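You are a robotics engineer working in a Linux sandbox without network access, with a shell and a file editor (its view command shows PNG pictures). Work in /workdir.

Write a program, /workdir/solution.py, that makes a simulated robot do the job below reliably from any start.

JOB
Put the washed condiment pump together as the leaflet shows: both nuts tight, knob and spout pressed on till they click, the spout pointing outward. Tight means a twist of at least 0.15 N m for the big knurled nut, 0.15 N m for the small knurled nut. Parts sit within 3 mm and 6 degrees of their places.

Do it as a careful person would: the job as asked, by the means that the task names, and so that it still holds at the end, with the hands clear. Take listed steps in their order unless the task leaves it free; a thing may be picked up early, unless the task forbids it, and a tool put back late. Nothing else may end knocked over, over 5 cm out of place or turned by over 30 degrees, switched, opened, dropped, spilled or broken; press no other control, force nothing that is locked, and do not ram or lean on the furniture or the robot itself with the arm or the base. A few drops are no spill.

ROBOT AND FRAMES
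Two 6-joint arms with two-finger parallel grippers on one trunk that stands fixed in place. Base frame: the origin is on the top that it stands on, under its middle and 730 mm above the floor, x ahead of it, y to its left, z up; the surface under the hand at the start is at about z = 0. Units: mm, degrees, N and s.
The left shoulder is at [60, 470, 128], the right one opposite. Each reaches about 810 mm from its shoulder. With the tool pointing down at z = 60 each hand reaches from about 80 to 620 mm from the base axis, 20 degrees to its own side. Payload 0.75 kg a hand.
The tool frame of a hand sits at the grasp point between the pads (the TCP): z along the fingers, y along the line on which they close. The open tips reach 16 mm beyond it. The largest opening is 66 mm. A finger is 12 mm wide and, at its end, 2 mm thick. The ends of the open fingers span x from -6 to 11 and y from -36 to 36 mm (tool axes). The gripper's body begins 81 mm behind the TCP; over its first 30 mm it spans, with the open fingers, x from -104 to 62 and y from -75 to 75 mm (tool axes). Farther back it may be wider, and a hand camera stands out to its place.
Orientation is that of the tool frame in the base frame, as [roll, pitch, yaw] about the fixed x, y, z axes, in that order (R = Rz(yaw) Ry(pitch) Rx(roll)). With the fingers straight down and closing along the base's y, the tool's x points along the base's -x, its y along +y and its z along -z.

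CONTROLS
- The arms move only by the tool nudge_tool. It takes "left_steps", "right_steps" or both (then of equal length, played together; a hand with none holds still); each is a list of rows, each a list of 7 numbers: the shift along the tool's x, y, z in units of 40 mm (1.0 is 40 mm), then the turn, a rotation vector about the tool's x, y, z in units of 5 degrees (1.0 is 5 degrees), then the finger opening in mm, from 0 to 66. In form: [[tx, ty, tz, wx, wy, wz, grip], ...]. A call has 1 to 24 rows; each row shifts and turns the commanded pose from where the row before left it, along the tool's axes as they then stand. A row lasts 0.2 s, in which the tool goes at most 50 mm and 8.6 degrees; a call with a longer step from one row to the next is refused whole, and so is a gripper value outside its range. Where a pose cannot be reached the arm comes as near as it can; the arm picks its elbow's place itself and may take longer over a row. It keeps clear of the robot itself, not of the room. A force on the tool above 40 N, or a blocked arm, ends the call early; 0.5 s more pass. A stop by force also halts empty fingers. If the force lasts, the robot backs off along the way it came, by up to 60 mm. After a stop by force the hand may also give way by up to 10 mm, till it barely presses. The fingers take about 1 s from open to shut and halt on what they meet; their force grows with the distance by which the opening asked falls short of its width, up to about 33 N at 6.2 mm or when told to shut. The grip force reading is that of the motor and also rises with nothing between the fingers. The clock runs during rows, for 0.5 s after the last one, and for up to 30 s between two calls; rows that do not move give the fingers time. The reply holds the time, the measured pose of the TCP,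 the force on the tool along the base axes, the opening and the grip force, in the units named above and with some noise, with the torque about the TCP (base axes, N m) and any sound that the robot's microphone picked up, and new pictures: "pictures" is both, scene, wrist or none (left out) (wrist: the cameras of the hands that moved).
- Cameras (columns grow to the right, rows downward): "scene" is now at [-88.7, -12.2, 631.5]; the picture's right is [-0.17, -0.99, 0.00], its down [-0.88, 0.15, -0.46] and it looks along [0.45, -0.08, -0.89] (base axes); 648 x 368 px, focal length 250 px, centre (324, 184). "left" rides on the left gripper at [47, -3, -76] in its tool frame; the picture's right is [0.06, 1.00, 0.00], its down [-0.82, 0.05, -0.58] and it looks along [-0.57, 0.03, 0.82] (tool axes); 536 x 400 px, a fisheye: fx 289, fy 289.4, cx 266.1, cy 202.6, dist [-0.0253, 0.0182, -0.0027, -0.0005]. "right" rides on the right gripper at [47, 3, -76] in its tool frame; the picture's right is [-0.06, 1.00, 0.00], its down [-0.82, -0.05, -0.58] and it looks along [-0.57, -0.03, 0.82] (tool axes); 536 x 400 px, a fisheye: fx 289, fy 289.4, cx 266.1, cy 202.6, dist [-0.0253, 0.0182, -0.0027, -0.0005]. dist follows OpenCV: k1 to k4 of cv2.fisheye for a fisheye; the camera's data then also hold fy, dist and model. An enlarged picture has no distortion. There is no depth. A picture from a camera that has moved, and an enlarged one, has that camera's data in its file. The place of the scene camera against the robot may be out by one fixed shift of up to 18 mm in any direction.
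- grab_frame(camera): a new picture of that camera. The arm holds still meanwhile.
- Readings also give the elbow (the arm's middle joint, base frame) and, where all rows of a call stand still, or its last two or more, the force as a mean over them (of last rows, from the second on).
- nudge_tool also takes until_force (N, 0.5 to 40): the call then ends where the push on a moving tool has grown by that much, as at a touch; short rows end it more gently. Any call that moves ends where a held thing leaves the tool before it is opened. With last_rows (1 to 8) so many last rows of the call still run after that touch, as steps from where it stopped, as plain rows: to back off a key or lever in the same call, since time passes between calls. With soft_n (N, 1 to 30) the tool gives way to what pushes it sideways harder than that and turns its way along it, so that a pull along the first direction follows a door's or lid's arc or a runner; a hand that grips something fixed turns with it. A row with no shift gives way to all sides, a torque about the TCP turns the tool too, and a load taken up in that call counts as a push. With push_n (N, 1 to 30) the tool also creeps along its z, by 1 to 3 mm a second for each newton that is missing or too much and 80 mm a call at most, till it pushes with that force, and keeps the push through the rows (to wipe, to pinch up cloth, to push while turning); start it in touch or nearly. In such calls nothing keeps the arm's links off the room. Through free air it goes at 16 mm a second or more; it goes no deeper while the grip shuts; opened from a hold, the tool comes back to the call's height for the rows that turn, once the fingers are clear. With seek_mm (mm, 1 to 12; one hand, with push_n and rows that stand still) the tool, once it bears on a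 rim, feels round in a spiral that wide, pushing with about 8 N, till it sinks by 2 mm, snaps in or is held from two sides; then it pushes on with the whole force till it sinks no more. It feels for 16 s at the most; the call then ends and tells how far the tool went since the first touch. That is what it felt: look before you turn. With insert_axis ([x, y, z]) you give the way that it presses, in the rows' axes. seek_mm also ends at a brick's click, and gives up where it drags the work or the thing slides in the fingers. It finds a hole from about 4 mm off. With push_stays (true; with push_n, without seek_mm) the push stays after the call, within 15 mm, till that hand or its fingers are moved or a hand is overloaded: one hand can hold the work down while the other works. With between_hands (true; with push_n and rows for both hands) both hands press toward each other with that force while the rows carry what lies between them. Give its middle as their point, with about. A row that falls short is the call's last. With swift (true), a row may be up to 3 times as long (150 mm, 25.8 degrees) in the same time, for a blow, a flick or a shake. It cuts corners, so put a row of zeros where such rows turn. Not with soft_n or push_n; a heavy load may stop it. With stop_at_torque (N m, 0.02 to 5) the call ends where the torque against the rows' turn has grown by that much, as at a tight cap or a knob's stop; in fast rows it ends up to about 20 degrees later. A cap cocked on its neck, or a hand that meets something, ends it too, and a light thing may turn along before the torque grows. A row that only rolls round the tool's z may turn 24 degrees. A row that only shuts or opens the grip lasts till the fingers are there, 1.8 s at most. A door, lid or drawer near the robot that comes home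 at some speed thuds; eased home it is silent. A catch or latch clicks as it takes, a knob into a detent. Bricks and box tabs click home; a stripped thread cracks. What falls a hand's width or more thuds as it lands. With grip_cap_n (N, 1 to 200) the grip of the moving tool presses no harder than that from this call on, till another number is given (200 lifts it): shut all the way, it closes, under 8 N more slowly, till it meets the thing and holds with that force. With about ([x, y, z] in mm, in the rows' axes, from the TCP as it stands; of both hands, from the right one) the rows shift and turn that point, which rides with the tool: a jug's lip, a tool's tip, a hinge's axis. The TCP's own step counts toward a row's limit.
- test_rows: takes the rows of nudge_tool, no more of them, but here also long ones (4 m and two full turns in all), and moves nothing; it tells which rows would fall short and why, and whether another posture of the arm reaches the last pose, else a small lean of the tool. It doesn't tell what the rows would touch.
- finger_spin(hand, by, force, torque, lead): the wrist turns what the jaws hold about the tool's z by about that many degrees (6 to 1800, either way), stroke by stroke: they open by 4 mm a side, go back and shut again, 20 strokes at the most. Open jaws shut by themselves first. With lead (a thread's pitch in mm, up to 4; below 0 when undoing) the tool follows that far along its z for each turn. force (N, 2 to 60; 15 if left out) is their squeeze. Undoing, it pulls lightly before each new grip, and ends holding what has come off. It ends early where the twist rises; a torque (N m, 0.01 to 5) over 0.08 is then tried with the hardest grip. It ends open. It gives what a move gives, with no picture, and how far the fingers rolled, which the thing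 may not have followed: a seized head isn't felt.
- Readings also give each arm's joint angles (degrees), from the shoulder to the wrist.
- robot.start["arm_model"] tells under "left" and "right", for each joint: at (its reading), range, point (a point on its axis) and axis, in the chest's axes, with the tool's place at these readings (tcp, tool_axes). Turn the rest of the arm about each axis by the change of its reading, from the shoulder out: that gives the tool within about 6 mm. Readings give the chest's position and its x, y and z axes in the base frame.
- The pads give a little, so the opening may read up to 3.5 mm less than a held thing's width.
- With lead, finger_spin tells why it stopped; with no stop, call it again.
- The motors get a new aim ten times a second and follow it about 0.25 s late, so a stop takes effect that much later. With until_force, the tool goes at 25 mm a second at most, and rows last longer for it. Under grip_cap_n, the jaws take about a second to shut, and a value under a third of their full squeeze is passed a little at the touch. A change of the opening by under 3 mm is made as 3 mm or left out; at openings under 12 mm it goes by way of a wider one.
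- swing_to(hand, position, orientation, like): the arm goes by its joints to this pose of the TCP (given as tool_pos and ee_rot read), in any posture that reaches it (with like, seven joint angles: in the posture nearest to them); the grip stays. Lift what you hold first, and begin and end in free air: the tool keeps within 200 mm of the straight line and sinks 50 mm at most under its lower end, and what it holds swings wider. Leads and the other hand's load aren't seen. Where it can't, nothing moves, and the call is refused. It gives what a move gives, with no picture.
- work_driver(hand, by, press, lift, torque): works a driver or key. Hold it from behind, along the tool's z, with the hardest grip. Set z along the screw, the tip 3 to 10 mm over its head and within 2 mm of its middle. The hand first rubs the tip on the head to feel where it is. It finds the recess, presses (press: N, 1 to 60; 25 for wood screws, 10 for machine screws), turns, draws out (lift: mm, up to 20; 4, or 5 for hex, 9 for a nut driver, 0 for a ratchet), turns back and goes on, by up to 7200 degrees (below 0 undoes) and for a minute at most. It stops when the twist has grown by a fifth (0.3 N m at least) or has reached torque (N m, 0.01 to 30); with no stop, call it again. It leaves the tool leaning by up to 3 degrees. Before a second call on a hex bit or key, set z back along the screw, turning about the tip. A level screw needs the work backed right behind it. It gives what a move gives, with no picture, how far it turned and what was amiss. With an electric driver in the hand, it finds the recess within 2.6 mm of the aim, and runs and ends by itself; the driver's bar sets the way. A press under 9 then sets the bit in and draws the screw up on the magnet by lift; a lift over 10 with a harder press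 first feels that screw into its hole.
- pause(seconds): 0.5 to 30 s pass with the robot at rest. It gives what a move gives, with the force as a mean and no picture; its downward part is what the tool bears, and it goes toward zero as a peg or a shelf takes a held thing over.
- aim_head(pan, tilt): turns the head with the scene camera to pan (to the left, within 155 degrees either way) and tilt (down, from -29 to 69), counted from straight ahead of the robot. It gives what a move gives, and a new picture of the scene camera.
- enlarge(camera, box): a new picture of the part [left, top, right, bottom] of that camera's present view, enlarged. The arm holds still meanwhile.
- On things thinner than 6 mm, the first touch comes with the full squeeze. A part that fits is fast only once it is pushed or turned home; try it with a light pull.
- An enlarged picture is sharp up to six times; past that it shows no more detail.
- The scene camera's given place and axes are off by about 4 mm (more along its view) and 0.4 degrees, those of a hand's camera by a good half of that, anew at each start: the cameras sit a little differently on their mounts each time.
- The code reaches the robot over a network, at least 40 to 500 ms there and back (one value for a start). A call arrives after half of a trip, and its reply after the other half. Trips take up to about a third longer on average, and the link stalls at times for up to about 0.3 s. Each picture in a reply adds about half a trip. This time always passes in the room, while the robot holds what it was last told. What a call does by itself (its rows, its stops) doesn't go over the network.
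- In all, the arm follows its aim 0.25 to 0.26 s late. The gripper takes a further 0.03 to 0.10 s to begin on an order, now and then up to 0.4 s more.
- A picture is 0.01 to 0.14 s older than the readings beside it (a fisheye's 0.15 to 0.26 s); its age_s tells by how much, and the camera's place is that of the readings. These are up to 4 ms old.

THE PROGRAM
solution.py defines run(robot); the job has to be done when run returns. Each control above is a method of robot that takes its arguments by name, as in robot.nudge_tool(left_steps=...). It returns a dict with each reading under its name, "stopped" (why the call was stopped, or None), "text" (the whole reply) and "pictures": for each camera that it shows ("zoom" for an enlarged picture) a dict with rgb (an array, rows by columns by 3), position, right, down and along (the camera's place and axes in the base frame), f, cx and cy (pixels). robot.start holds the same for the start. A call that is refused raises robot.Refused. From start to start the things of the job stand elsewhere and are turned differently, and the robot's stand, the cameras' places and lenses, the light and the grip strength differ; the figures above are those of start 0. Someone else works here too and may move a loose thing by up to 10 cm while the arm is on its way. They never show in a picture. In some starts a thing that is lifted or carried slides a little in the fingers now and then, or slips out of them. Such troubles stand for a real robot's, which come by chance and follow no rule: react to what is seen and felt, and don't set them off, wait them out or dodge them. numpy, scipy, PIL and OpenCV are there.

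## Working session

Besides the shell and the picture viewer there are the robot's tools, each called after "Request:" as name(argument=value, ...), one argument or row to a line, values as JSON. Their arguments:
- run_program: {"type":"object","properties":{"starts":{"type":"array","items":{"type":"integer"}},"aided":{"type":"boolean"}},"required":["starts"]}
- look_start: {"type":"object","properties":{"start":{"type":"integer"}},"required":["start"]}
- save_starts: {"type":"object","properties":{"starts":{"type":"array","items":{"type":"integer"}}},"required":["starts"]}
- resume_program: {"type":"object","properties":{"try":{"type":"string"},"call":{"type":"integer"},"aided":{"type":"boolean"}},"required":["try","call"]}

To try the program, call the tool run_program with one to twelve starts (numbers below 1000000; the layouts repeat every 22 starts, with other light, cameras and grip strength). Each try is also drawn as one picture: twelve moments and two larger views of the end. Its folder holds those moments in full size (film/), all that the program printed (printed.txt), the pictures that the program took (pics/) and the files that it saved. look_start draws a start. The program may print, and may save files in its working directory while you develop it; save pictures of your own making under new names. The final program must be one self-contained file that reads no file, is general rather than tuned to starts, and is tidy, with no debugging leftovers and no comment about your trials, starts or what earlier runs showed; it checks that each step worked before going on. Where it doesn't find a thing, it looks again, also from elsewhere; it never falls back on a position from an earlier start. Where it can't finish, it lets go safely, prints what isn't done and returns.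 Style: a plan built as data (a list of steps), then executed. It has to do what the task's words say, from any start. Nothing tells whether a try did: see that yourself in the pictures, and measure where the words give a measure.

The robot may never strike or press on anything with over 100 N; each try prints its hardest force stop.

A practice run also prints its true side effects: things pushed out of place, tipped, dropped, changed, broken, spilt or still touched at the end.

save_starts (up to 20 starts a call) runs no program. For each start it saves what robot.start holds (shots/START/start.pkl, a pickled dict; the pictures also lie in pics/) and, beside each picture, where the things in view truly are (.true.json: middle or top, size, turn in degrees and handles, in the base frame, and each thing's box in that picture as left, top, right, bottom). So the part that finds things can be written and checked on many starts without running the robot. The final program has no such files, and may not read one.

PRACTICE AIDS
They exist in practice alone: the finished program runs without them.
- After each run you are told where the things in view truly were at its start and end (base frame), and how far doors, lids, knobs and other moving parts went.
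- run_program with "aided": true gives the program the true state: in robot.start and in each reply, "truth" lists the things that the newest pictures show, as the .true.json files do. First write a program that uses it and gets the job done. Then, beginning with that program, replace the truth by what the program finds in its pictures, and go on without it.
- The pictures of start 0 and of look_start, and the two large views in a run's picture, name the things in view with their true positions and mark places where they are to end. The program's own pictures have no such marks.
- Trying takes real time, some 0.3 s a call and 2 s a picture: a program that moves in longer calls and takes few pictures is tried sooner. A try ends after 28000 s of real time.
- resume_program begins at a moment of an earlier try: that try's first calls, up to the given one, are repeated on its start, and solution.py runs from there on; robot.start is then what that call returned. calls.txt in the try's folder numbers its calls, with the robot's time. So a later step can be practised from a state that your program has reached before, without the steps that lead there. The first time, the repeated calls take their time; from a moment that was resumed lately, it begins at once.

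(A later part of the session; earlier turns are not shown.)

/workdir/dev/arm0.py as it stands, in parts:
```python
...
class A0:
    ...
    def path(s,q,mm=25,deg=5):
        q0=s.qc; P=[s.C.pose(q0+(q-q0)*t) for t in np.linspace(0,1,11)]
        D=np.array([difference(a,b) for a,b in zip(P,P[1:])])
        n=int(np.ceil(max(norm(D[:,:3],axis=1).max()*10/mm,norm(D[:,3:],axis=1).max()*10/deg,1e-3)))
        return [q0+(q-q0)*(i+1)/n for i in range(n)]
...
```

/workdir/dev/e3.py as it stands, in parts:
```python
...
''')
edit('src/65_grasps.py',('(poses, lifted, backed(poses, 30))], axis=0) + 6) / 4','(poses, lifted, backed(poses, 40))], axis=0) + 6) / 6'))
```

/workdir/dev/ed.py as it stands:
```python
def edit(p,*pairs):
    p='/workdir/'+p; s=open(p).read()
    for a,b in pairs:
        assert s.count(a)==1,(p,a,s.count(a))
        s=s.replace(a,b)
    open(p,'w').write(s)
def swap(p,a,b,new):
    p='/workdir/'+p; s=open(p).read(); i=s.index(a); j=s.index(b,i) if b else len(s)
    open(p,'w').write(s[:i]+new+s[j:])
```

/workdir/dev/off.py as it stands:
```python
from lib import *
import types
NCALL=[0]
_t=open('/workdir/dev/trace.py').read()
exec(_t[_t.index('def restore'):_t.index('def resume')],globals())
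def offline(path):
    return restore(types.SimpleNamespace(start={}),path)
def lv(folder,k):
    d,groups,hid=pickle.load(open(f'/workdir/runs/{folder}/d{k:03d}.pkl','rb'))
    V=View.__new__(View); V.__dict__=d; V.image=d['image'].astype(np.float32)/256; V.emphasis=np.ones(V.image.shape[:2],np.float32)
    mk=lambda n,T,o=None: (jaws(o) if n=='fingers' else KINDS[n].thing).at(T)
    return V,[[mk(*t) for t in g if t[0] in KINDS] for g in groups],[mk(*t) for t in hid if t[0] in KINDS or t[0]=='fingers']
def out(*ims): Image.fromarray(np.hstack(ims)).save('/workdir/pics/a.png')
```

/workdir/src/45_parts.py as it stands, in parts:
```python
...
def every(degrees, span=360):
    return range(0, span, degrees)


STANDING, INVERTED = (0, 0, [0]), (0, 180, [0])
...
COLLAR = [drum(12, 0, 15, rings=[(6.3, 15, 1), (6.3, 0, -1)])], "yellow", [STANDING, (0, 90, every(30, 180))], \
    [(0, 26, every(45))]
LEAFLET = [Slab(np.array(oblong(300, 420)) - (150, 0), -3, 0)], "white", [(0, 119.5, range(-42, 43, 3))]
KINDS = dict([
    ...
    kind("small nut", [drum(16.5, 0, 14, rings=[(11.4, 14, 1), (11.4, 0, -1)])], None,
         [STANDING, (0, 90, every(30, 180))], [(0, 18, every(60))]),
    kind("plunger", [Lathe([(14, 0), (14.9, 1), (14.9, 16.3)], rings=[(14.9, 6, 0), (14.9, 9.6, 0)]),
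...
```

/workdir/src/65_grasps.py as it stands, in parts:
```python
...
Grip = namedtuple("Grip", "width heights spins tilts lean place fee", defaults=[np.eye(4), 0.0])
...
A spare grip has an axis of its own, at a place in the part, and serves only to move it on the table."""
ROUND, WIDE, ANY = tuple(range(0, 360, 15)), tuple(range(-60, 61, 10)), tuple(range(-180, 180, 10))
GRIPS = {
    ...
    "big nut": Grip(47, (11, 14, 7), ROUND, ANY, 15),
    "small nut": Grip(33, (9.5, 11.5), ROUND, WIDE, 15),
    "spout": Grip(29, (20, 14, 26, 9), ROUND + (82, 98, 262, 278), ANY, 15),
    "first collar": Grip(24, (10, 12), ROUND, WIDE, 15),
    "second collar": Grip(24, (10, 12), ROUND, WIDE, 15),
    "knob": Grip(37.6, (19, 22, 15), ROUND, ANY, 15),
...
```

```bash
cd /workdir; cat dev/trace.py dev/dbg.py dev/show.sh dev/mc.py; cat /tmp/mc1.txt | grep -v '^ok' | head -20; grep -v '^ok' /tmp/mc2.txt | head -30
```

```text
import inspect
def trace(cls,name,after):
    f=getattr(cls,name)
    def g(self,*a,**k):
        try: r=f(self,*a,**k)
        except Setback as e:
            if not hasattr(e,'logged'): e.logged=1; log('SETBACK in',name,e)
            raise
        after(self,r,*a,**k); return r
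    setattr(cls,name,g)
def caller(n=2): return sys._getframe(n).f_code.co_name
_refit=refit
def refit(thing,view,pivot,doubt,hiders,anew=False):
    r=_refit(thing,view,pivot,doubt,hiders,anew); who=caller()
    if who=='moved':
        if sys._getframe(1).f_locals['slide'] or sys._getframe(1).f_locals['swing']: return r
        who='see_load'
    if who=='<genexpr>': return r
    log(' ',who,thing.name,'%.2f'%r[1],difference(r[0].T,thing.T),snap(view,[[r[0]],[h for h in hiders if h.name=='fingers']],who+'_'+thing.name,hiders,r[1]<.6))
    return r
_sight=sight
def sight(things,view,pivot,doubt,hiders=(),rolls=(0,)):
    F=_sight(things,view,pivot,doubt,hiders,rolls); who=caller()
    if who=='within': PUMPS.append(F)
    if who=='calibrate':
        log('  cal %.2f'%F.share,F.count,difference(inverse(F.move)@view.T,view.T),snap(view,[[t.moved(F.move) for t in things],hiders],'cal',hiders) if F.share<.55 else '')
    return F
PUMPS=[]
_see_pump=Eyes.see_pump
def see_pump(self,arm,mm=1.0):
    PUMPS.clear(); T=self.bench.things['body'].T@frame(100*Z)
    try: view=_see_pump(self,arm,mm)
    except Setback: log('  pump LOST',['%.2f'%F.share for F in PUMPS]); raise
    best=max(F.share for F in PUMPS); hid=self.hiders(arm)
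    log('  pump %.2f'%PUMPS[0].share,'(%.2f)'%best if len(PUMPS)>1 else '',PUMPS[0].count,difference(self.bench.things['body'].T@frame(100*Z),T),snap(view,[self.bench.pump,hid],'pump',hid,best<.55 or caller()=='is_down_the_bore'))
    return view
Eyes.see_pump=see_pump
_see_fitted=Eyes.see_fitted
def see_fitted(self,arm,view,name,doubt):
    old=self.bench.things[name]; r=_see_fitted(self,arm,view,name,doubt); new=self.bench.things[name]
    if caller()!='see_plate':
        hid=self.hiders(arm)+self.bench.others(name); a=view.agreement([new],hid)
        log('  see_fitted',name,'%.2f'%a,r,difference(new.T,old.T),snap(view,[[new],[arm.fingers]],'fitted_'+name,hid,a<.6))
    return r
Eyes.see_fitted=see_fitted
_see_load=Eyes.see_load
def see_load(self,arm,*a,**k):
    old=arm.load; _see_load(self,arm,*a,**k); d=difference(arm.load.T,old.T)
    if norm(d[:3])>2 or norm(d[3:])>4: log('  LOAD MOVED',old.name,d)
Eyes.see_load=see_load
_find=Search.find
def find(self,kinds,sure):
    t=time.process_time(); r=_find(self,kinds,sure); self.explain; out=[]
    for x in r: out.append('%s%s %s tilt %.0f a%.2f'%(x.name,'',x.middle.round(0),angle_between(x.axis,Z),self.view.agreement([x],self.hiders+self.bench.others(x.name,*BOARDS))))
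    log('FIND',[k.thing.name for k in kinds] if len(kinds)<4 else len(kinds),sure,'%.0fs'%(time.process_time()-t),'->','; '.join(out),snap(self.view,[r,self.bench.others(*[x.name for x in r])],'find',self.hiders,len(r)<len(kinds)<4) if len(kinds)!=8 else ''); return r
Search.find=find
trace(Arm,'inch',lambda self,r,T,point=PAD,*a,**k: log('    inch miss',apply(self.tool,point)-apply(T,point),difference(self.tool,T)[3:],'F',self.reading('ft_force')))
trace(Arm,'glide',lambda self,r,T,*a,**k: log('    glide miss',difference(self.tool,T),'F',self.reading('ft_force')))
trace(Arm,'set_grip',lambda self,r,o,**k: log('    grip',o,self.width,self.reading('gripper_force')))
trace(Arm,'roll',lambda self,r,d,*a,**k: log('    roll %.0f'%d,r,'j6 %.1f'%self.q[5],self.reading('moment'),self.reading('ft_force')))
trace(Arm,'bear_down',lambda self,r,q,n: log('    bear',n,difference(self.tool,self.pose_at(q)),self.reading('ft_force')))
trace(Hands,'move',lambda self,r,arm,T,*a: log('go',arm.side,arm.q.round(0),'miss',difference(arm.tool,T),'lag',arm.lag))
trace(Hands,'look_in',lambda self,r,arm,entry,*k: log('OFFSET',self.offset(arm,entry),'lean %.1f'%angle_between(arm.load.axis,Z)))
trace(Hands,'withdraw',lambda self,r,arm: log('WITHDRAWN',arm.side,arm.held and arm.held.name))
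trace(Hands,'set_aside',lambda self,r,arm: log('SET ASIDE'))
trace(Job,'misfit',lambda self,r,name,h: log('MISFIT',name,r,'body',self.bench.things['body'].T[:2,3],'%.1f'%bearing(self.bench.things['body'].T[:3,0])))
def _plan(self,r,name,*a): c,d=r; log('NO PLAN',name,self.lenience) if c is NO_CHOICE else log('PLAN',name,'direct' if d else 'relay',c.arm.side,'cost %.1f'%c.cost,'open',c.opening,'tilt',-np.degrees(np.arctan2(c.grasp[2,0],-c.grasp[2,2])).round(),c.arm.postures(c.thing.T@c.grasp).round(0),c.arm.postures(c.goal@c.grasp).round(0),c.thing.middle.round(0),c.goal[:3,3].round(0))
trace(Planner,'plan',_plan)
TRIES=5
trace(Arm,'swing',lambda self,r,T,**k: log('SWING',self.side,difference(self.read_pose,T),self.chain.pose(self.q+self.lag)[:3,3]-T[:3,3]))
trace(Arm,'may_follow',lambda self,r,p: r or log('FALLS SHORT',p[-1].round(0),'%.0f'%self.own_room(self.chain.pose(p[-1]))))
_print=print
def print(*a,**k):
    if 'file' not in k: log('PRINT',*a)
    _print(*a,**k)
_carry=Job.carry_out
def carry_out(self,step):
    k=PLAN.index(step); save(k,self); import resource; log('STEP',k,step.words,'robot %.0f s'%self.link.now['time_s'],'cpu %.0f'%time.process_time(),'MB',resource.getrusage(0).ru_maxrss//1024)
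    try: _carry(self,step)
    except (Setback,Impasse): raise
    except Exception:
        import traceback; log('CRASH',traceback.format_exc()); raise
Job.carry_out=carry_out
trace(Job,'recover',lambda self,r,keep: save('r%d'%NCALL[0],self))

def save(tag,J):
    pk=lambda t: None if t is None else (t.name,t.T,t.doubt); H=J.hands; B=J.bench
    d=dict(arms=[{k:(pk(v) if k=='held' else v) for k,v in a.__dict__.items() if k!='link'} for a in H.arms],things=[pk(t) for t in B.others()],doubted=B.doubted,head=H.eyes.head,
           fitted=B.fitted,clutter=B.clutter,cal=[H.arms.index(a) for a in H.calibrated],n=NCALL[0],now={k:v for k,v in H.link.now.items() if k not in('pictures','truth')},snaps=(J.link.snaps,J.snaps_before))
    for a in d['arms']:
        a['chain']=a['chain'].__dict__; a['lens']=dict(a['lens'].__dict__,image=None,emphasis=None)
    pickle.dump(d,open('state_%s.pkl'%tag,'wb'))
def restore(robot,path):
    d=pickle.load(open('/workdir/runs/'+path,'rb')); NCALL[0]=d['n']
    def mk(t):
        if t is None: return None
        x=KINDS[t[0]].thing.at(frame(t[1][:3,3],Rotation.from_matrix(t[1][:3,:3]).as_matrix())); x.doubt=t[2]; return x
    link=Link(robot); link.now={**d['now'],**robot.start}; B=Bench(); B.things={t[0]:mk(t) for t in d['things']}; B.fitted=d['fitted']; B.clutter=d['clutter']; B.doubted=d['doubted']
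    H=Hands.__new__(Hands); H.link=link; H.bench=B; H.arms=[]
    for a in d['arms']:
        A=Arm.__new__(Arm); A.__dict__=dict(a,link=link); A.chain=Chain.__new__(Chain); A.chain.__dict__=a['chain']; A.lens=View.__new__(View); A.lens.__dict__=a['lens']
        A.held=mk(a['held']); H.arms.append(A)
    H.main=H.arms[0]; H.eyes=Eyes(link,B); H.eyes.head=d['head']; H.planner=Planner(H.arms,B); H.calibrated=[H.arms[i] for i in d['cal']]
    J=Job.__new__(Job); J.link=link; J.bench=B; J.hands=H; J.arm=H.main; J.eyes=H.eyes; J.planner=H.planner; link.snaps,J.snaps_before=d['snaps']
    return J
def resume(robot,folder,tag,first,last=99):
    J=restore(robot,'%s/state_%s.pkl'%(folder,tag))
    for step in PLAN[first:last+1]:
        try: J.carry_out(step)
        except Impasse as e: log('IMPASSE',e); J.give_up(); return
import pickle, time, sys, os
from PIL import Image
np.set_printoptions(precision=2,suppress=True,linewidth=200)
LOG=open('log.txt','a'); T0=time.time(); NCALL=[0]; NPIC=[0]
def log(*a): print('[%d %.0fs]'%(NCALL[0],time.time()-T0),*a,file=LOG,flush=True)
_call=Link.__call__
def _logged(self,control,**k):
    r=_call(self,control,**k); NCALL[0]+=1
    if r.get('stopped'): log('STOPPED',control,r['stopped'])
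    for line in r['text'].split('\n'):
        if not line.startswith(('left','right','chest','head pan','time_s')) and 'times; it has' not in line and line.strip(): log('TEXT',control,line)
    return r
Link.__call__=_logged
def snap(view,groups,tag,hiders=(),keep=True):
    im=np.clip(view.image,0,255).astype(np.uint8).copy()
    for things,color in zip(groups,[(255,0,255),(0,255,0),(255,255,0)]):
        if not things: continue
        for p in view.outline(things,[h for h in hiders if h not in things],6.0)[1]:
            cv2.circle(im,(int(p[0]*16),int(p[1]*16)),14,color,-1,cv2.LINE_AA,4)
    NPIC[0]+=1; name='d%03d_%s.jpg'%(NPIC[0],tag.replace(' ','_')); Image.fromarray(im).save(name,quality=88)
    if not keep: return name
    d=dict(view.__dict__,fields={},emphasis=None); d['image']=np.clip(view.image*256,0,65535).astype(np.uint16)
    pickle.dump((d,[[(t.name,t.T) for t in g] for g in groups],[(t.name,t.T,getattr(t,'opening',None)) for t in hiders]),open(name[:4]+'.pkl','wb')); return name

_jaws=jaws
def jaws(o):
    t=_jaws(o); t.opening=o; return t
#!/bin/bash
# show.sh 046 1 [extra -v regex]   (quiet lines dropped unless V=1)
F='inch miss|    held|TEXT|  cal 0.[5-9]|  pump 0.[5-9]|see_load.* 0.[7-9]|close_look.* 0.[7-9]|see_fitted plunger'
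[ -n "$V" ] && F=zzzz
grep -v 'grab_frame taken' /workdir/runs/$1_start$2/log.txt | grep -vE "$F|${3:-zzzz}" | sed -E 's/ +/ /g; s/\[ /[/g; s/ \]/]/g; s/^\[([0-9]+) [0-9]+s\]/\1/; s/_[a-z_]*\.jpg//' | cut -c1-${W:-170}
from off import *
rng=np.random.default_rng(int(sys.argv[1])); N=int(sys.argv[2]); names=sys.argv[3:]
STEP={s.part:k for k,s in reversed(list(enumerate(PLAN)))}
runs=['049_start1','049_start2','049_start3','049_start4','049_start5','049_start12','050_start8','050_start9','050_start11','050_start13','051_start15','051_start16','051_start28','051_start41']
def place(J,name):
    B=J.bench; others=B.others(name,*BOARDS); K=KINDS[name]
    tree=cKDTree(np.concatenate([t.beads() for t in others+[POLE,FOOT,ARM_BASE]]+[B.clutter])[:,:2][np.concatenate([t.beads() for t in others+[POLE,FOOT,ARM_BASE]]+[B.clutter])[:,2]<130])
    while True:
        p=vec(rng.uniform(70,570),rng.uniform(-515,205),0)
        ways={'spout':[(0,178),(82,90),(-82,90)],'spring':[(0,0),(0,90)],'plunger':[(0,0),(0,96.3)],'knob':[(0,0),(0,0),(0,90),(0,180)],'big nut':[(0,0),(0,0),(0,180)],'first collar':[(0,0),(0,90)]}.get(name,[(0,0)])
        spin,pitch=ways[rng.integers(len(ways))]
        t=resting(K.thing,rests((spin,pitch,[rng.uniform(0,360)]))[0],p); b=t.beads()
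        t=t.at(shifted(t.T,Z*max(0,(B.floor(b)-b[:,2]).max()))); b=t.beads()
        if tree.query(b[:,:2])[0].min()<22 or norm(p)<110 or norm(p)>690: continue
        if p[0]>500 and -340<p[1]<50: continue
        pegs=np.concatenate([x.beads()[x.beads()[:,2]>9] for x in B.others() if x.name in BOARDS])
        if cKDTree(pegs).query(b)[0].min()<4 or t.contains(pegs).any(): continue
        return t,pitch
for i in range(N):
  for name in names:
    name=name.replace('_',' '); run=runs[rng.integers(len(runs))]; J=offline(f'{run}/state_{STEP[name]}.pkl'); t,pitch=place(J,name); J.bench.things[name]=t
    f=FITTINGS[name]; rise=J.hands.mouth(f.entries[0])[2,3]+20-f.release; s=[]; ok=False
    for k in range(9):
        c,d=J.planner.plan(name,J.seats(name),rise)
        if c is NO_CHOICE:
            s.append('-'); J.planner.lenience+=1
            if J.planner.lenience>4: break
            continue
        s.append('%s%.0f(w%.0f)'%('D' if d else c.arm.side[0],c.cost,c.width))
        if d: ok=True; break
        J.bench.things[name]=c.thing.at(c.goal)
    print('ok  ' if ok else 'FAIL',run,name,t.middle.round(0),pitch,' '.join(s),flush=True)
    if not ok or '-' in s: pickle.dump((run,name,t.T),open(f'/tmp/mc_{sys.argv[1]}_{i}_{name[:3]}.pkl','wb'))
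FAIL 051_start15 knob [211. -17.  21.] 180 - - - - -
FAIL 051_start41 knob [ 243. -158.   13.] 180 - - - - -
FAIL 049_start4 knob [ 284. -443.   21.] 180 - - - - -
FAIL 049_start2 knob [ 322. -405.   21.] 180 - - - - -
```

```bash
cd /workdir; export OMP_NUM_THREADS=1 OPENBLAS_NUM_THREADS=1; python - <<'E'
import sys; sys.path.insert(0,'/workdir/dev')
from ed import *
edit('src/65_grasps.py',
 ('ROUND, WIDE, ANY = tuple(range(0, 360, 15)), tuple(range(-60, 61, 10)), tuple(range(-180, 180, 10))',
  'ROUND, ANY = tuple(range(0, 360, 15)), tuple(range(-180, 180, 10))\nWIDE, HALF = tuple(range(-60, 61, 10)), tuple(range(-90, 91, 10))'),
 ('"small nut": Grip(33, (9.5, 11.5), ROUND, WIDE, 15)','"small nut": Grip(33, (9.5, 11.5, 7), ROUND, HALF, 15)'),
 ('"first collar": Grip(24, (10, 12), ROUND, WIDE, 15)','"first collar": Grip(24, (10, 12, 7.5), ROUND, HALF, 15)'),
 ('"second collar": Grip(24, (10, 12), ROUND, WIDE, 15)','"second collar": Grip(24, (10, 12, 7.5), ROUND, HALF, 15)'))
edit('src/45_parts.py',
 ('''    [(0, 26, every(45))]
LEAFLET''','''    [(0, 26, every(45))], [STANDING, (0, 90, every(45, 180))]
LEAFLET'''),
 ('''[STANDING, (0, 90, every(30, 180))], [(0, 18, every(60))]),''','''[STANDING, (0, 90, every(30, 180))], [(0, 18, every(60))], [STANDING, (0, 90, every(45, 180))]),'''))
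E
python dev/build.py dbg.py trace.py; cat dev/off.py; nproc; free -g | head -2
```

```text
2606 lines
from lib import *
import types
NCALL=[0]
_t=open('/workdir/dev/trace.py').read()
exec(_t[_t.index('def restore'):_t.index('def resume')],globals())
def offline(path):
    return restore(types.SimpleNamespace(start={}),path)
def lv(folder,k):
    d,groups,hid=pickle.load(open(f'/workdir/runs/{folder}/d{k:03d}.pkl','rb'))
    V=View.__new__(View); V.__dict__=d; V.image=d['image'].astype(np.float32)/256; V.emphasis=np.ones(V.image.shape[:2],np.float32)
    mk=lambda n,T,o=None: (jaws(o) if n=='fingers' else KINDS[n].thing).at(T)
    return V,[[mk(*t) for t in g if t[0] in KINDS] for g in groups],[mk(*t) for t in hid if t[0] in KINDS or t[0]=='fingers']
def out(*ims): Image.fromarray(np.hstack(ims)).save('/workdir/pics/a.png')
1
               total        used        free      shared  buff/cache   available
Mem:               3           0           3           0           0           3
```

Request:
run_program(
  starts=[29,10,14,17,18,53,24,47],
  aided=true,
)

```text
start 29: the program ran to its end; ended at 1178 s after 564 calls; force stops 0; side effects: none; picture: runs/053_start29/film.png
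truly, at the start (base frame, mm): pump body middle [333.0, -219.0, 64.0], turned 178.0 degrees; inlet ball middle [436.0, -75.0, 10.0], turned 132.0 degrees; outlet ball middle [161.0, -260.0, 7.0], turned -14.0 degrees; spring middle [464.0, -144.0, 29.0], turned -113.0 degrees; plunger middle [485.0, 117.0, 49.0], turned 140.0 degrees; cover plate middle [418.0, -385.0, 24.0], turned -90.0 degrees; portion collar middle [220.0, -221.0, 8.0], turned 57.0 degrees; portion collar middle [327.0, -512.0, 8.0], turned -164.0 degrees; big knurled nut middle [260.0, -106.0, 11.0], turned -136.0 degrees; small knurled nut middle [144.0, -320.0, 7.0], turned 157.0 degrees; plunger knob middle [93.0, -248.0, 13.0], turned 7.0 degrees; pump spout middle [296.0, 134.0, 19.0], turned -139.0 degrees; divider middle [334.0, 379.0, 36.0], turned -90.0 degrees; dispenser lid middle [439.0, 540.0, 18.0], turned -90.0 degrees; divider middle [334.0, 346.0, 36.0], turned -90.0 degrees; label dispenser middle [304.0, 540.0, 35.0], turned -90.0 degrees
truly, at the end (base frame, mm): pump body middle [331.0, -222.0, 64.0], turned 178.0 degrees; plunger middle [364.0, -223.0, 125.0], turned -132.0 degrees; cover plate middle [330.0, -222.0, 89.0], turned 178.0 degrees; portion collar middle [364.0, -223.0, 121.0], turned -125.0 degrees; portion collar middle [364.0, -223.0, 136.0], turned 178.0 degrees; big knurled nut middle [364.0, -223.0, 103.0], turned -150.0 degrees; small knurled nut middle [294.0, -221.0, 100.0], turned 159.0 degrees; plunger knob middle [364.0, -223.0, 177.0], turned -40.0 degrees; pump spout middle [267.0, -219.0, 135.0], turned 177.0 degrees; divider middle [334.0, 379.0, 36.0], turned -90.0 degrees; label dispenser middle [304.0, 540.0, 35.0], turned -90.0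 degrees; divider middle [334.0, 346.0, 36.0], turned -90.0 degrees; drying board middle [344.0, -385.0, 10.0], turned -90.0 degrees; divider middle [334.0, 313.0, 36.0], turned -90.0 degrees; dispenser lid middle [439.0, 540.0, 18.0], turned -90.0 degrees; divider middle [334.0, 280.0, 36.0], turned -90.0 degrees
The pump is put together.

start 10: the program ran to its end; ended at 1201 s after 536 calls; force stops 0; side effects: none; picture: runs/053_start10/film.png
truly, at the start (base frame, mm): pump body middle [337.0, -157.0, 64.0], turned 119.0 degrees; inlet ball middle [445.0, 25.0, 18.0], turned -23.0 degrees; outlet ball middle [260.0, 152.0, 7.0], turned -19.0 degrees; spring middle [177.0, 22.0, 29.0], turned -121.0 degrees; plunger middle [569.0, 108.0, 49.0], turned -55.0 degrees; cover plate middle [423.0, -385.0, 24.0], turned -89.0 degrees; portion collar middle [355.0, -490.0, 12.0], turned 120.0 degrees; portion collar middle [526.0, -412.0, 8.0], turned -63.0 degrees; big knurled nut middle [209.0, -137.0, 11.0], turned 145.0 degrees; small knurled nut middle [338.0, -404.0, 15.0], turned -24.0 degrees; plunger knob middle [169.0, -311.0, 13.0], turned -174.0 degrees; pump spout middle [501.0, 156.0, 11.0], turned 118.0 degrees; divider middle [334.0, 380.0, 36.0], turned -90.0 degrees; divider middle [334.0, 347.0, 36.0], turned -90.0 degrees; dispenser lid middle [439.0, 540.0, 18.0], turned -90.0 degrees; leaflet middle [607.0, 540.0, 133.0], turned -90.0 degrees
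truly, at the end (base frame, mm): pump body middle [335.0, -159.0, 64.0], turned 118.0 degrees; plunger middle [351.0, -188.0, 125.0], turned -149.0 degrees; cover plate middle [335.0, -159.0, 89.0], turned 118.0 degrees; portion collar middle [351.0, -188.0, 136.0], turned -132.0 degrees; portion collar middle [351.0, -188.0, 121.0], turned -4.0 degrees; big knurled nut middle [350.0, -188.0, 103.0], turned -157.0 degrees; small knurled nut middle [318.0, -126.0, 100.0], turned 99.0 degrees; plunger knob middle [351.0, -188.0, 177.0], turned -101.0 degrees; pump spout middle [305.0, -102.0, 135.0], turned 118.0 degrees; divider middle [334.0, 380.0, 36.0], turned -90.0 degrees; label dispenser middle [304.0, 540.0, 35.0], turned -90.0 degrees; divider middle [334.0, 347.0, 36.0], turned -90.0 degrees; drying board middle [349.0, -386.0, 10.0], turned -89.0 degrees; divider middle [334.0, 314.0, 36.0], turned -90.0 degrees; dispenser lid middle [439.0, 540.0, 18.0], turned -90.0 degrees; divider middle [334.0, 281.0, 36.0], turned -90.0 degrees
put the spout on the riser: the spout has shifted in the fingers
put the first collar on the rod: the first collar is not where it was
The pump is put together.

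start 14: the program ran to its end; ended at 394 s after 224 calls; force stops 1, the hardest at 40 N; side effects: none; picture: runs/053_start14/film.png
truly, at the start (base frame, mm): pump body middle [352.0, -171.0, 64.0], turned -74.0 degrees; inlet ball middle [109.0, -83.0, 10.0], turned -116.0 degrees; outlet ball middle [439.0, -102.0, 7.0], turned 166.0 degrees; spring middle [483.0, -42.0, 14.0], turned 90.0 degrees; plunger middle [489.0, 135.0, 49.0], turned 158.0 degrees; cover plate middle [425.0, -376.0, 24.0], turned -91.0 degrees; portion collar middle [222.0, -230.0, 8.0], turned 27.0 degrees; portion collar middle [196.0, -114.0, 8.0], turned -66.0 degrees; big knurled nut middle [450.0, -175.0, 11.0], turned 77.0 degrees; small knurled nut middle [200.0, -398.0, 7.0], turned -147.0 degrees; plunger knob middle [240.0, -498.0, 13.0], turned 178.0 degrees; pump spout middle [321.0, -29.0, 21.0], turned 117.0 degrees; divider middle [334.0, 380.0, 36.0], turned -90.0 degrees; dispenser lid middle [439.0, 540.0, 18.0], turned -90.0 degrees; divider middle [334.0, 347.0, 36.0], turned -90.0 degrees; label dispenser middle [304.0, 540.0, 35.0], turned -90.0 degrees
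truly, at the end (base frame, mm): pump body middle [352.0, -171.0, 64.0], turned -74.0 degrees; outlet ball middle [439.0, -102.0, 7.0], turned 166.0 degrees; spring middle [342.0, -138.0, 47.0], turned -59.0 degrees; plunger middle [343.0, -139.0, 125.0], turned 54.0 degrees; cover plate middle [352.0, -171.0, 89.0], turned -74.0 degrees; portion collar middle [222.0, -230.0, 8.0], turned 27.0 degrees; portion collar middle [196.0, -114.0, 8.0], turned -66.0 degrees; big knurled nut middle [450.0, -175.0, 11.0], turned 77.0 degrees; small knurled nut middle [363.0, -206.0, 100.0], turned 47.0 degrees; plunger knob middle [240.0, -498.0, 13.0], turned 178.0 degrees; pump spout middle [321.0, -29.0, 21.0], turned 117.0 degrees; divider middle [334.0, 380.0, 36.0], turned -90.0 degrees; label dispenser middle [304.0, 540.0, 35.0], turned -90.0 degrees; divider middle [334.0, 347.0, 36.0], turned -90.0 degrees; dispenser lid middle [439.0, 540.0, 18.0], turned -90.0 degrees; divider middle [334.0, 314.0, 36.0], turned -90.0 degrees
put the small nut on the riser: the right arm was stopped in row 8 (right hand): the held thing left the tool; the commanded pose is now the measured one
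put the small nut on the riser: the small nut has not come to rest in its place
put the small nut on the riser: the right arm was stopped in row 22 (right hand): the force on the tool passed its limit at 40 N (the readings are from after the stop); the commanded pose is now the measured one
put the small nut on the riser: the right arm is held up
put the small nut on the riser: the right arm was stopped in row 9 (right hand): the arm was blocked (hand on something outside); the commanded pose is now the measured one
Gave up: 5 tries have failed. Not done: put the small nut on the riser; tighten the small nut; put the big nut on the barrel; tighten the big nut; put the outlet ball into the riser; put the spout on the riser; point the spout outward; press the spout on; put the first collar on the rod; put the second collar on the rod; put the knob on the rod; press the knob on; take the hands away

start 17: the program ran to its end; ended at 823 s after 447 calls; force stops 0; side effects: none; picture: runs/053_start17/film.png
truly, at the start (base frame, mm): pump body middle [420.0, -192.0, 64.0], turned 145.0 degrees; inlet ball middle [348.0, -27.0, 18.0], turned 134.0 degrees; outlet ball middle [349.0, 21.0, 15.0], turned 106.0 degrees; spring middle [330.0, 88.0, 37.0], turned -37.0 degrees; plunger middle [350.0, -79.0, 49.0], turned 48.0 degrees; cover plate middle [401.0, -383.0, 24.0], turned -93.0 degrees; portion collar middle [248.0, -431.0, 16.0], turned -30.0 degrees; portion collar middle [246.0, -226.0, 8.0], turned -164.0 degrees; big knurled nut middle [264.0, -99.0, 11.0], turned -7.0 degrees; small knurled nut middle [351.0, -507.0, 7.0], turned -172.0 degrees; plunger knob middle [287.0, -296.0, 21.0], turned -48.0 degrees; pump spout middle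 [152.0, -48.0, 11.0], turned 149.0 degrees; divider middle [334.0, 379.0, 36.0], turned -90.0 degrees; dispenser lid middle [439.0, 540.0, 18.0], turned -90.0 degrees; drying board middle [327.0, -379.0, 10.0], turned -93.0 degrees; divider middle [334.0, 346.0, 36.0], turned -90.0 degrees
truly, at the end (base frame, mm): pump body middle [419.0, -192.0, 64.0], turned 144.0 degrees; outlet ball middle [390.0, -171.0, 124.0], turned -155.0 degrees; spring middle [445.0, -211.0, 47.0], turned -61.0 degrees; cover plate middle [419.0, -192.0, 89.0], turned 144.0 degrees; portion collar middle [446.0, -212.0, 136.0], turned -141.0 degrees; portion collar middle [446.0, -212.0, 121.0], turned 144.0 degrees; big knurled nut middle [446.0, -212.0, 103.0], turned 79.0 degrees; small knurled nut middle [390.0, -171.0, 100.0], turned 21.0 degrees; plunger knob middle [446.0, -212.0, 177.0], turned -68.0 degrees; pump spout middle [368.0, -154.0, 135.0], turned 143.0 degrees; divider middle [334.0, 379.0, 36.0], turned -90.0 degrees; label dispenser middle [304.0, 540.0, 35.0], turned -90.0 degrees; divider middle [334.0, 346.0, 36.0], turned -90.0 degrees; dispenser lid middle [439.0, 540.0, 18.0], turned -90.0 degrees; divider middle [334.0, 313.0, 36.0], turned -90.0 degrees; drying board middle [327.0, -379.0, 10.0], turned -93.0 degrees
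The pump is put together.

start 18: the program ran to its end; ended at 281 s after 133 calls; force stops 0; side effects: none; picture: runs/053_start18/film.png
truly, at the start (base frame, mm): pump body middle [344.0, -170.0, 64.0], turned -90.0 degrees; inlet ball middle [242.0, -163.0, 10.0], turned 170.0 degrees; outlet ball middle [373.0, -58.0, 7.0], turned -153.0 degrees; spring middle [428.0, 194.0, 14.0], turned 2.0 degrees; plunger middle [584.0, 150.0, 11.0], turned -88.0 degrees; cover plate middle [448.0, -390.0, 24.0], turned -89.0 degrees; portion collar middle [253.0, -294.0, 12.0], turned -32.0 degrees; portion collar middle [199.0, -143.0, 8.0], turned -179.0 degrees; big knurled nut middle [152.0, -321.0, 11.0], turned -18.0 degrees; small knurled nut middle [308.0, -334.0, 15.0], turned 31.0 degrees; plunger knob middle [313.0, -414.0, 21.0], turned 53.0 degrees; pump spout middle [458.0, -108.0, 17.0], turned 146.0 degrees; divider middle [334.0, 380.0, 36.0], turned -90.0 degrees; dispenser lid middle [439.0, 540.0, 18.0], turned -90.0 degrees; divider middle [334.0, 347.0, 36.0], turned -90.0 degrees; drying board middle [374.0, -391.0, 10.0], turned -89.0 degrees
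truly, at the end (base frame, mm): pump body middle [344.0, -170.0, 64.0], turned -90.0 degrees; plunger middle [584.0, 150.0, 11.0], turned -88.0 degrees; cover plate middle [448.0, -390.0, 24.0], turned -89.0 degrees; portion collar middle [253.0, -294.0, 12.0], turned -32.0 degrees; portion collar middle [199.0, -143.0, 8.0], turned -179.0 degrees; big knurled nut middle [152.0, -321.0, 11.0], turned -18.0 degrees; small knurled nut middle [308.0, -334.0, 15.0], turned 31.0 degrees; plunger knob middle [313.0, -414.0, 21.0], turned 53.0 degrees; pump spout middle [458.0, -108.0, 17.0], turned 146.0 degrees; divider middle [334.0, 380.0, 36.0], turned -90.0 degrees; label dispenser middle [304.0, 540.0, 35.0], turned -90.0 degrees; divider middle [334.0, 347.0, 36.0], turned -90.0 degrees; drying board middle [374.0, -391.0, 10.0], turned -89.0 degrees; divider middle [334.0, 314.0, 36.0], turned -90.0 degrees; dispenser lid middle [439.0, 540.0, 18.0], turned -90.0 degrees; divider middle [334.0, 281.0, 36.0], turned -90.0 degrees
put the plunger into the barrel: there is little room to take hold of the plunger
put the plunger into the barrel: there is little room to take hold of the plunger
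put the plunger into the barrel: there is little room to take hold of the plunger
put the plunger into the barrel: there is little room to take hold of the plunger
put the plunger into the barrel: there is little room to take hold of the plunger
Gave up: 5 tries have failed. Not done: put the plunger into the barrel; lay the cover plate on; put the small nut on the riser; tighten the small nut; put the big nut on the barrel; tighten the big nut; put the outlet ball into the riser; put the spout on the riser; point the spout outward; press the spout on; put the first collar on the rod; put the second collar on the rod; put the knob on the rod; press the knob on; take the hands away

start 53: the program ran to its end; ended at 1001 s after 509 calls; force stops 0; side effects: none; picture: runs/053_start53/film.png
truly, at the start (base frame, mm): pump body middle [408.0, -107.0, 64.0], turned 176.0 degrees; inlet ball middle [292.0, -211.0, 10.0], turned 158.0 degrees; outlet ball middle [125.0, -13.0, 7.0], turned 82.0 degrees; spring middle [169.0, 21.0, 29.0], turned 173.0 degrees; plunger middle [474.0, 202.0, 11.0], turned -10.0 degrees; cover plate middle [436.0, -371.0, 24.0], turned -84.0 degrees; portion collar middle [442.0, -475.0, 12.0], turned 56.0 degrees; portion collar middle [346.0, -276.0, 12.0], turned 120.0 degrees; big knurled nut middle [219.0, -162.0, 11.0], turned -56.0 degrees; small knurled nut middle [264.0, -350.0, 15.0], turned 101.0 degrees; plunger knob middle [183.0, -316.0, 13.0], turned -152.0 degrees; pump spout middle [439.0, 5.0, 18.0], turned 157.0 degrees; divider middle [334.0, 380.0, 36.0], turned -90.0 degrees; dispenser lid middle [439.0, 540.0, 18.0], turned -90.0 degrees; divider middle [334.0, 347.0, 36.0], turned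 -90.0 degrees; label dispenser middle [304.0, 540.0, 35.0], turned -90.0 degrees
truly, at the end (base frame, mm): pump body middle [407.0, -109.0, 64.0], turned 176.0 degrees; cover plate middle [407.0, -108.0, 89.0], turned 176.0 degrees; portion collar middle [440.0, -111.0, 136.0], turned -179.0 degrees; portion collar middle [440.0, -111.0, 121.0], turned 72.0 degrees; big knurled nut middle [440.0, -111.0, 103.0], turned 17.0 degrees; small knurled nut middle [370.0, -106.0, 100.0], turned 144.0 degrees; plunger knob middle [440.0, -111.0, 177.0], turned -51.0 degrees; pump spout middle [343.0, -103.0, 135.0], turned 175.0 degrees; divider middle [334.0, 380.0, 36.0], turned -90.0 degrees; label dispenser middle [304.0, 540.0, 35.0], turned -90.0 degrees; divider middle [334.0, 347.0, 36.0], turned -90.0 degrees; divider middle [334.0, 314.0, 36.0], turned -90.0 degrees; dispenser lid middle [439.0, 540.0, 18.0], turned -90.0 degrees; drying board middle [363.0, -378.0, 10.0], turned -84.0 degrees; divider middle [334.0, 281.0, 36.0], turned -90.0 degrees; purple napkin middle [235.0, -642.0, 23.0], its own corners [[262.0, -601.0, 5.0], [318.0, -693.0, 6.0], [168.0, -674.0, 5.0], [195.0, -590.0, 53.0]], 17% lying open
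The pump is put together.

start 24: the program ran to its end; ended at 905 s after 530 calls; force stops 0; side effects: none; picture: runs/053_start24/film.png
truly, at the start (base frame, mm): pump body middle [366.0, -185.0, 64.0], turned -77.0 degrees; inlet ball middle [336.0, -35.0, 18.0], turned 162.0 degrees; outlet ball middle [483.0, -164.0, 7.0], turned -165.0 degrees; spring middle [82.0, -18.0, 29.0], turned -61.0 degrees; plunger middle [415.0, -142.0, 11.0], turned 33.0 degrees; cover plate middle [429.0, -390.0, 24.0], turned -88.0 degrees; portion collar middle [181.0, -170.0, 8.0], turned -103.0 degrees; portion collar middle [282.0, -195.0, 8.0], turned -121.0 degrees; big knurled nut middle [468.0, -236.0, 11.0], turned 14.0 degrees; small knurled nut middle [152.0, -372.0, 7.0], turned -37.0 degrees; plunger knob middle [210.0, -313.0, 19.0], turned -88.0 degrees; pump spout middle [214.0, -9.0, 13.0], turned -114.0 degrees; divider middle [334.0, 380.0, 36.0], turned -90.0 degrees; dispenser lid middle [439.0, 540.0, 18.0], turned -90.0 degrees; divider middle [334.0, 347.0, 36.0], turned -90.0 degrees; label dispenser middle [304.0, 540.0, 35.0], turned -90.0 degrees
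truly, at the end (base frame, mm): pump body middle [365.0, -186.0, 64.0], turned -77.0 degrees; outlet ball middle [373.0, -222.0, 124.0], turned -107.0 degrees; plunger middle [358.0, -154.0, 125.0], turned 177.0 degrees; cover plate middle [365.0, -186.0, 89.0], turned -77.0 degrees; portion collar middle [358.0, -155.0, 121.0], turned 60.0 degrees; portion collar middle [358.0, -155.0, 136.0], turned -63.0 degrees; big knurled nut middle [358.0, -154.0, 103.0], turned -103.0 degrees; small knurled nut middle [373.0, -222.0, 100.0], turned -69.0 degrees; plunger knob middle [358.0, -154.0, 177.0], turned 35.0 degrees; pump spout middle [379.0, -249.0, 135.0], turned -77.0 degrees; divider middle [334.0, 380.0, 36.0], turned -90.0 degrees; label dispenser middle [304.0, 540.0, 35.0], turned -90.0 degrees; divider middle [334.0, 347.0, 36.0], turned -90.0 degrees; divider middle [334.0, 314.0, 36.0], turned -90.0 degrees; dispenser lid middle [439.0, 540.0, 18.0], turned -90.0 degrees; drying board middle [355.0, -393.0, 10.0], turned -88.0 degrees
put the small nut on the riser: the small nut is not where it was
put the small nut on the riser: the hand would come too near the robot's body
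The pump is put together.

start 47: the program ran to its end; ended at 1225 s after 580 calls; force stops 0; side effects: none; picture: runs/053_start47/film.png
truly, at the start (base frame, mm): pump body middle [345.0, -238.0, 64.0], turned 62.0 degrees; inlet ball middle [234.0, 122.0, 10.0], turned 97.0 degrees; outlet ball middle [130.0, 59.0, 7.0], turned -106.0 degrees; spring middle [98.0, -27.0, 29.0], turned -177.0 degrees; plunger middle [326.0, -116.0, 49.0], turned 99.0 degrees; cover plate middle [389.0, -429.0, 24.0], turned -88.0 degrees; portion collar middle [236.0, -259.0, 8.0], turned -60.0 degrees; portion collar middle [241.0, -537.0, 12.0], turned -176.0 degrees; big knurled nut middle [169.0, -180.0, 11.0], turned 26.0 degrees; small knurled nut middle [313.0, -382.0, 15.0], turned -32.0 degrees; plunger knob middle [199.0, -349.0, 21.0], turned -31.0 degrees; pump spout middle [363.0, 127.0, 17.0], turned 174.0 degrees; dispenser lid middle [389.0, 490.0, 18.0], turned -90.0 degrees; leaflet middle [558.0, 490.0, 133.0], turned -90.0 degrees; label dispenser middle [254.0, 490.0, 35.0], turned -90.0 degrees; divider middle [284.0, 329.0, 36.0], turned -90.0 degrees
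truly, at the end (base frame, mm): pump body middle [344.0, -239.0, 64.0], turned 62.0 degrees; plunger middle [329.0, -269.0, 125.0], turned 85.0 degrees; cover plate middle [345.0, -239.0, 89.0], turned 62.0 degrees; portion collar middle [329.0, -269.0, 121.0], turned 32.0 degrees; portion collar middle [329.0, -269.0, 136.0], turned -54.0 degrees; big knurled nut middle [329.0, -269.0, 103.0], turned 104.0 degrees; small knurled nut middle [361.0, -207.0, 100.0], turned -39.0 degrees; plunger knob middle [329.0, -269.0, 177.0], turned -164.0 degrees; pump spout middle [374.0, -183.0, 135.0], turned 62.0 degrees; dispenser lid middle [389.0, 490.0, 18.0], turned -90.0 degrees; label dispenser middle [254.0, 490.0, 35.0], turned -90.0 degrees; drying board middle [315.0, -432.0, 10.0], turned -88.0 degrees; divider middle [284.0, 329.0, 36.0], turned -90.0 degrees; leaflet middle [558.0, 490.0, 133.0], turned -90.0 degrees; divider middle [284.0, 296.0, 36.0], turned -90.0 degrees; divider middle [284.0, 263.0, 36.0], turned -90.0 degrees
The pump is put together.
```

```bash
cd /workdir; W=220 dev/show.sh 053 14 | sed -n '/STEP 5/,$p' | head -150
```

```text
137 STEP 5 put the small nut on the riser robot 253 s cpu 71 MB 429
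137 PLAN small nut direct right cost 3.4 open 49 tilt -0.0 [25. -22. 156. 3. 46. 22.] [40. 11. 97. 2. 72. 66.] [199. -397. 7.] [361. -206. 101.]
141 go right [25. -31. 149. 3. 62. 22.] miss [2.08 1.3 2.04 0.23 -0.33 0.16] lag [-0.01 -0.97 -0.35 0.13 0.02 -0.02]
145 glide miss [0.22 0.32 0.93 0.05 -0.12 0.05] F [3.5 0.5 -2.5]
149 glide miss [-0.35 0.09 0.28 -0.04 -0.16 -0.06] F [2.1 -0.2 -1.9]
154 grip 0 31.7 33.4
156 glide miss [0.39 0.02 0.64 0.25 -0.41 -0.2] F [-2.2 -0.7 -1.4]
161 STOPPED nudge_tool stopped in row 8 (right hand): the held thing left the tool; the commanded pose is now the measured one
161 SETBACK in move the right arm was stopped in row 8 (right hand): the held thing left the tool; the commanded pose is now the measured one
161 PRINT put the small nut on the riser: the right arm was stopped in row 8 (right hand): the held thing left the tool; the commanded pose is now the measured one
162 WITHDRAWN right None
163 SWING right [-1.5 -0.91 -4.86 -0.6 0.66 -0.07] [0. 0. 0.]
164 go right [32. -13. 107. 2. 84. 29.] miss [-0.35 -0.35 0.33 0.16 -0.05 -0.03] lag [-0.05 -0.44 -0.45 0.09 0.04 -0.12]
165 FIND ['small nut'] 0.5 1s -> small nut [320. -475. 13.] tilt 22 a0.55 d066
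165 PLAN small nut direct right cost 1.5 open 49 tilt 20.0 [-5. -3. 136. 6. 48. 81.] [42. -1. 114. -3. 47. 11.] [320. -475. 13.] [361. -206. 101.]
166 go right [-6. -9. 131. 5. 60. 81.] miss [-1.12 0.07 -2.16 0.32 0.47 -0.05] lag [0.04 -0.59 -0.5 -0.04 0.03 0.02]
168 FIND ['small nut'] 0.3 1s -> small nut [320. -475. 13.] tilt 22 a0.75 d068
170 glide miss [0.26 0.08 -0.17 0.11 0.05 0.] F [-0.3 0. -2.]
173 glide miss [0.61 -0.01 -0.35 0.05 0.15 -0.02] F [0.6 0.7 -2.6]
175 grip 0 31.0 32.9
176 glide miss [0.92 -0.61 1.73 -0.17 -0.38 -0.07] F [2.4 -0.5 -0.4]
179 go right [42. 1. 103. -2. 57. 9.] miss [-1.88 0.4 -3.38 -0.33 0.52 0.2] lag [0.01 -0.67 -0.43 -0.1 -0.08 0.05]
181 LOAD MOVED small nut [0.16 0.13 -2.03 0.35 -0.73 0.]
181 OFFSET [16.64 11.47 14.52] lean 0.4
182 glide miss [0.96 -0.39 0.33 -0.02 0.18 -0.05] F [0.3 0. -0.8]
183 OFFSET [-0.97 -1.2 9.18] lean 8.1
184 glide miss [-1.72 -0.49 -2.54 -0.4 0.22 0.34] F [-2. -1.2 -4.1]
187 OFFSET [-1.53 -0.85 -5.97] lean 0.5
188 glide miss [-0.94 -0.09 -2.68 -0.49 0.4 0.02] F [1.7 0.9 -0.5]
189 grip 41 41.2 0.1
191 see_fitted small nut 0.82 True [-0.21 -0.2 -5.59 -0.2 0.3 0.] d079
191 MISFIT small nut [0.13 -0.24 -5.59 -0.34 -0.11 0.] body [351.59 -170.03] -73.9
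192 go right [28. 9. 90. 17. 83. -98.] miss [0.71 -0.29 -1.81 -0.24 0.08 0.06] lag [0.06 -0.72 -0.5 -0.02 -0.1 0.13]
193 see_fitted small nut 0.83 True [0.27 -0.16 -5.87 0.08 0.24 -0.] d081
193 MISFIT small nut [0.23 0.21 -5.87 -0.21 0.14 -0.] body [351.11 -169.83] -74.0
195 go right [51. 12. 85. -11. 89. 108.] miss [-0.18 0.69 -1.6 -0.05 0.14 -0.04] lag [0.04 -0.8 -0.5 -0.06 -0.07 0.1]
196 see_fitted small nut 0.84 True [0.2 0.31 -5.19 -0.51 0.21 -0.] d083
196 MISFIT small nut [-0.22 0.24 -5.19 -0.35 -0.43 -0.] body [352.36 -169.46] -73.9
196 PRINT put the small nut on the riser: the small nut has not come to rest in its place
197 grip 66.0 66.0 0.0
198 WITHDRAWN right None
199 go right [41. 7. 83. 1. 90. 98.] miss [0.36 -0.24 0.77 0.09 -0.25 -0.03] lag [0.07 -0.74 -0.64 -0.04 0.17 0.07]
200 FIND ['small nut'] 0.5 1s -> d084
201 go right [-3. -16. 94. 2. 102. -6.] miss [-1.49 0.82 3.16 -0.1 -0.34 -0.05] lag [-0.01 -0.58 -0.54 -0. 0.05 -0.03]
211 FIND ['small nut'] 0.5 3s -> small nut [609. -88. 17.] tilt 91 a0.64 d085
211 PLAN small nut direct right cost 8.3 open 41 tilt 50.0 [26. 51. 57. 41. 45. 91.] [22. 30. 82. 40. 102. -136.] [609. -88. 17.] [362. -206. 101.]
212 STOPPED nudge_tool stopped in row 22 (right hand): the force on the tool passed its limit at 40 N (the readings are from after the stop); the commanded pose is now the measured one
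212 SETBACK in move the right arm was stopped in row 22 (right hand): the force on the tool passed its limit at 40 N (the readings are from after the stop); the commanded pose is now the measured one
212 PRINT put the small nut on the riser: the right arm was stopped in row 22 (right hand): the force on the tool passed its limit at 40 N (the readings are from after the stop); the commanded pose is now the measured on
213 grip 41 40.9 0.1
213 WITHDRAWN right None
213 PLAN small nut direct right cost 11.2 open 41 tilt 50.0 [26. 51. 57. 41. 45. 91.] [22. 30. 82. 40. 102. -136.] [609. -88. 17.] [362. -206. 101.]
214 SWING right [-1.8 -1.96 -8.91 -0.58 0.85 -0.06] [0.5 -1.08 0.88]
216 SETBACK in move the right arm is held up
216 PRINT put the small nut on the riser: the right arm is held up
217 grip 41 40.3 0.0
217 WITHDRAWN right None
217 PLAN small nut direct right cost 11.4 open 41 tilt -40.0 [23. 52. 61. 59. 44. -106.] [27. 31. 76. 29. 104. 37.] [609. -88. 17.] [362. -206. 101.]
218 STOPPED nudge_tool stopped in row 9 (right hand): the arm was blocked (hand on something outside); the commanded pose is now the measured one
218 SETBACK in move the right arm was stopped in row 9 (right hand): the arm was blocked (hand on something outside); the commanded pose is now the measured one
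218 PRINT put the small nut on the riser: the right arm was stopped in row 9 (right hand): the arm was blocked (hand on something outside); the commanded pose is now the measured one
219 grip 41 40.9 0.0
220 WITHDRAWN right None
221 grip 41.0 40.9 0.1
222 WITHDRAWN right None
223 SWING right [-2.58 -1.36 -10.06 -0.63 1.02 -0.09] [-0.01 -0.32 -0.39]
224 go right [-4. -16. 94. 2. 101. -7.] miss [-0.5 -0.8 1.98 -0.03 -0.36 -0.13] lag [0.05 -0.48 -0.48 0. 0.03 -0.01]
224 PRINT Gave up: 5 tries have failed. Not done: put the small nut on the riser; tighten the small nut; put the big nut on the barrel; tighten the big nut; put the outlet ball into the riser; put the spout on the riser;
```

```bash
cd /workdir; W=220 dev/show.sh 053 18 | sed -n '/STEP 3/,$p' | head -60
```

```text
103 STEP 3 put the plunger into the barrel robot 227 s cpu 79 MB 438
103 NO PLAN plunger 0.0
104 go right [-2. -17. 95. -1. 100. -1.] miss [-0.79 -0.32 2.78 -0.16 -0.61 -0.25] lag [0.05 -0.79 -0.4 0.07 -0.08 0.09]
105 go left [-32. 34. 63. 0. 58. -2.] miss [-2.54 0.71 -3.39 0.23 0.33 -0.14] lag [0.06 -0.65 -0.86 -0.14 0.23 -0.03]
107 close_look plunger 0.63 [-0.55 2.21 2.01 -0.27 1.03 -0.44] d035
107 FIND ['plunger'] 0.3 1s -> plunger [581. 151. 12.] tilt 95 a0.39 d036
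108 close_look plunger 0.66 [1.65 1.58 3.93 -0.57 3.46 -1.15] d037
108 PRINT put the plunger into the barrel: there is little room to take hold of the plunger
109 grip 36.5 36.5 0.1
109 WITHDRAWN right None
110 grip 66.0 65.8 0.1
110 WITHDRAWN left None
110 NO PLAN plunger 1.0
111 go left [-31. 34. 64. 0. 58. -2.] miss [-0.13 0.13 -6.91 0.33 0.48 -0.] lag [0.07 -0.89 -0.91 -0.16 0.29 -0.02]
113 FIND ['plunger'] 0.3 1s -> d039
113 PRINT put the plunger into the barrel: there is little room to take hold of the plunger
114 grip 36.5 36.5 0.0
114 WITHDRAWN right None
115 grip 66.0 65.8 0.0
115 WITHDRAWN left None
115 NO PLAN plunger 2.0
116 go left [-31. 34. 64. 0. 58. -2.] miss [0.59 0.37 -3.39 0.19 0.43 -0.08] lag [0.03 -1.1 -0.77 -0.1 0.18 -0.11]
118 close_look plunger 0.65 [0.03 -0.03 0.24 -0. 0.02 -0.01] d040
118 FIND ['plunger'] 0.3 1s -> d041
118 PRINT put the plunger into the barrel: there is little room to take hold of the plunger
119 grip 36.5 36.5 0.2
119 WITHDRAWN right None
120 grip 66.0 65.8 0.0
120 WITHDRAWN left None
120 NO PLAN plunger 3.0
121 go left [-31. 34. 64. 0. 58. -2.] miss [0. 0.6 -2.99 0.2 0.31 -0.04] lag [0. -1.21 -0.77 -0.08 0.14 -0.16]
123 close_look plunger 0.65 [-0.04 0.1 -0.05 0.01 -0.05 0.04] d042
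123 FIND ['plunger'] 0.3 1s -> d043
123 PRINT put the plunger into the barrel: there is little room to take hold of the plunger
124 grip 36.5 36.5 0.0
124 WITHDRAWN right None
125 grip 66.0 65.8 0.1
125 WITHDRAWN left None
125 NO PLAN plunger 4.0
126 go left [-31. 34. 64. 0. 58. -2.] miss [-0.34 0.26 -1.42 0.05 0.17 -0.04] lag [-0.01 -1.24 -0.81 -0.05 0.14 -0.2]
128 close_look plunger 0.66 [-0.28 -0.02 0.21 0. 0.03 0.] d044
128 FIND ['plunger'] 0.3 1s -> d045
128 PRINT put the plunger into the barrel: there is little room to take hold of the plunger
129 grip 36.5 36.5 0.0
129 WITHDRAWN right None
130 grip 66.0 65.8 0.1
130 WITHDRAWN left None
131 grip 36.5 36.5 0.0
131 WITHDRAWN right None
132 grip 66.0 65.8 0.1
132 WITHDRAWN left None
133 go left [2. -18. 96. -0. 99. 2.] miss [-1.81 -0.67 4.42 0.02 -1.17 0.12] lag [0.04 -0.87 -0.79 -0.04 0.22 -0.1]
133 PRINT Gave up: 5 tries have failed. Not done: put the plunger into the barrel; lay the cover plate on; put the small nut on the riser; tighten the small nut; put the big nut on the barrel; tighten the big nut; put th
```

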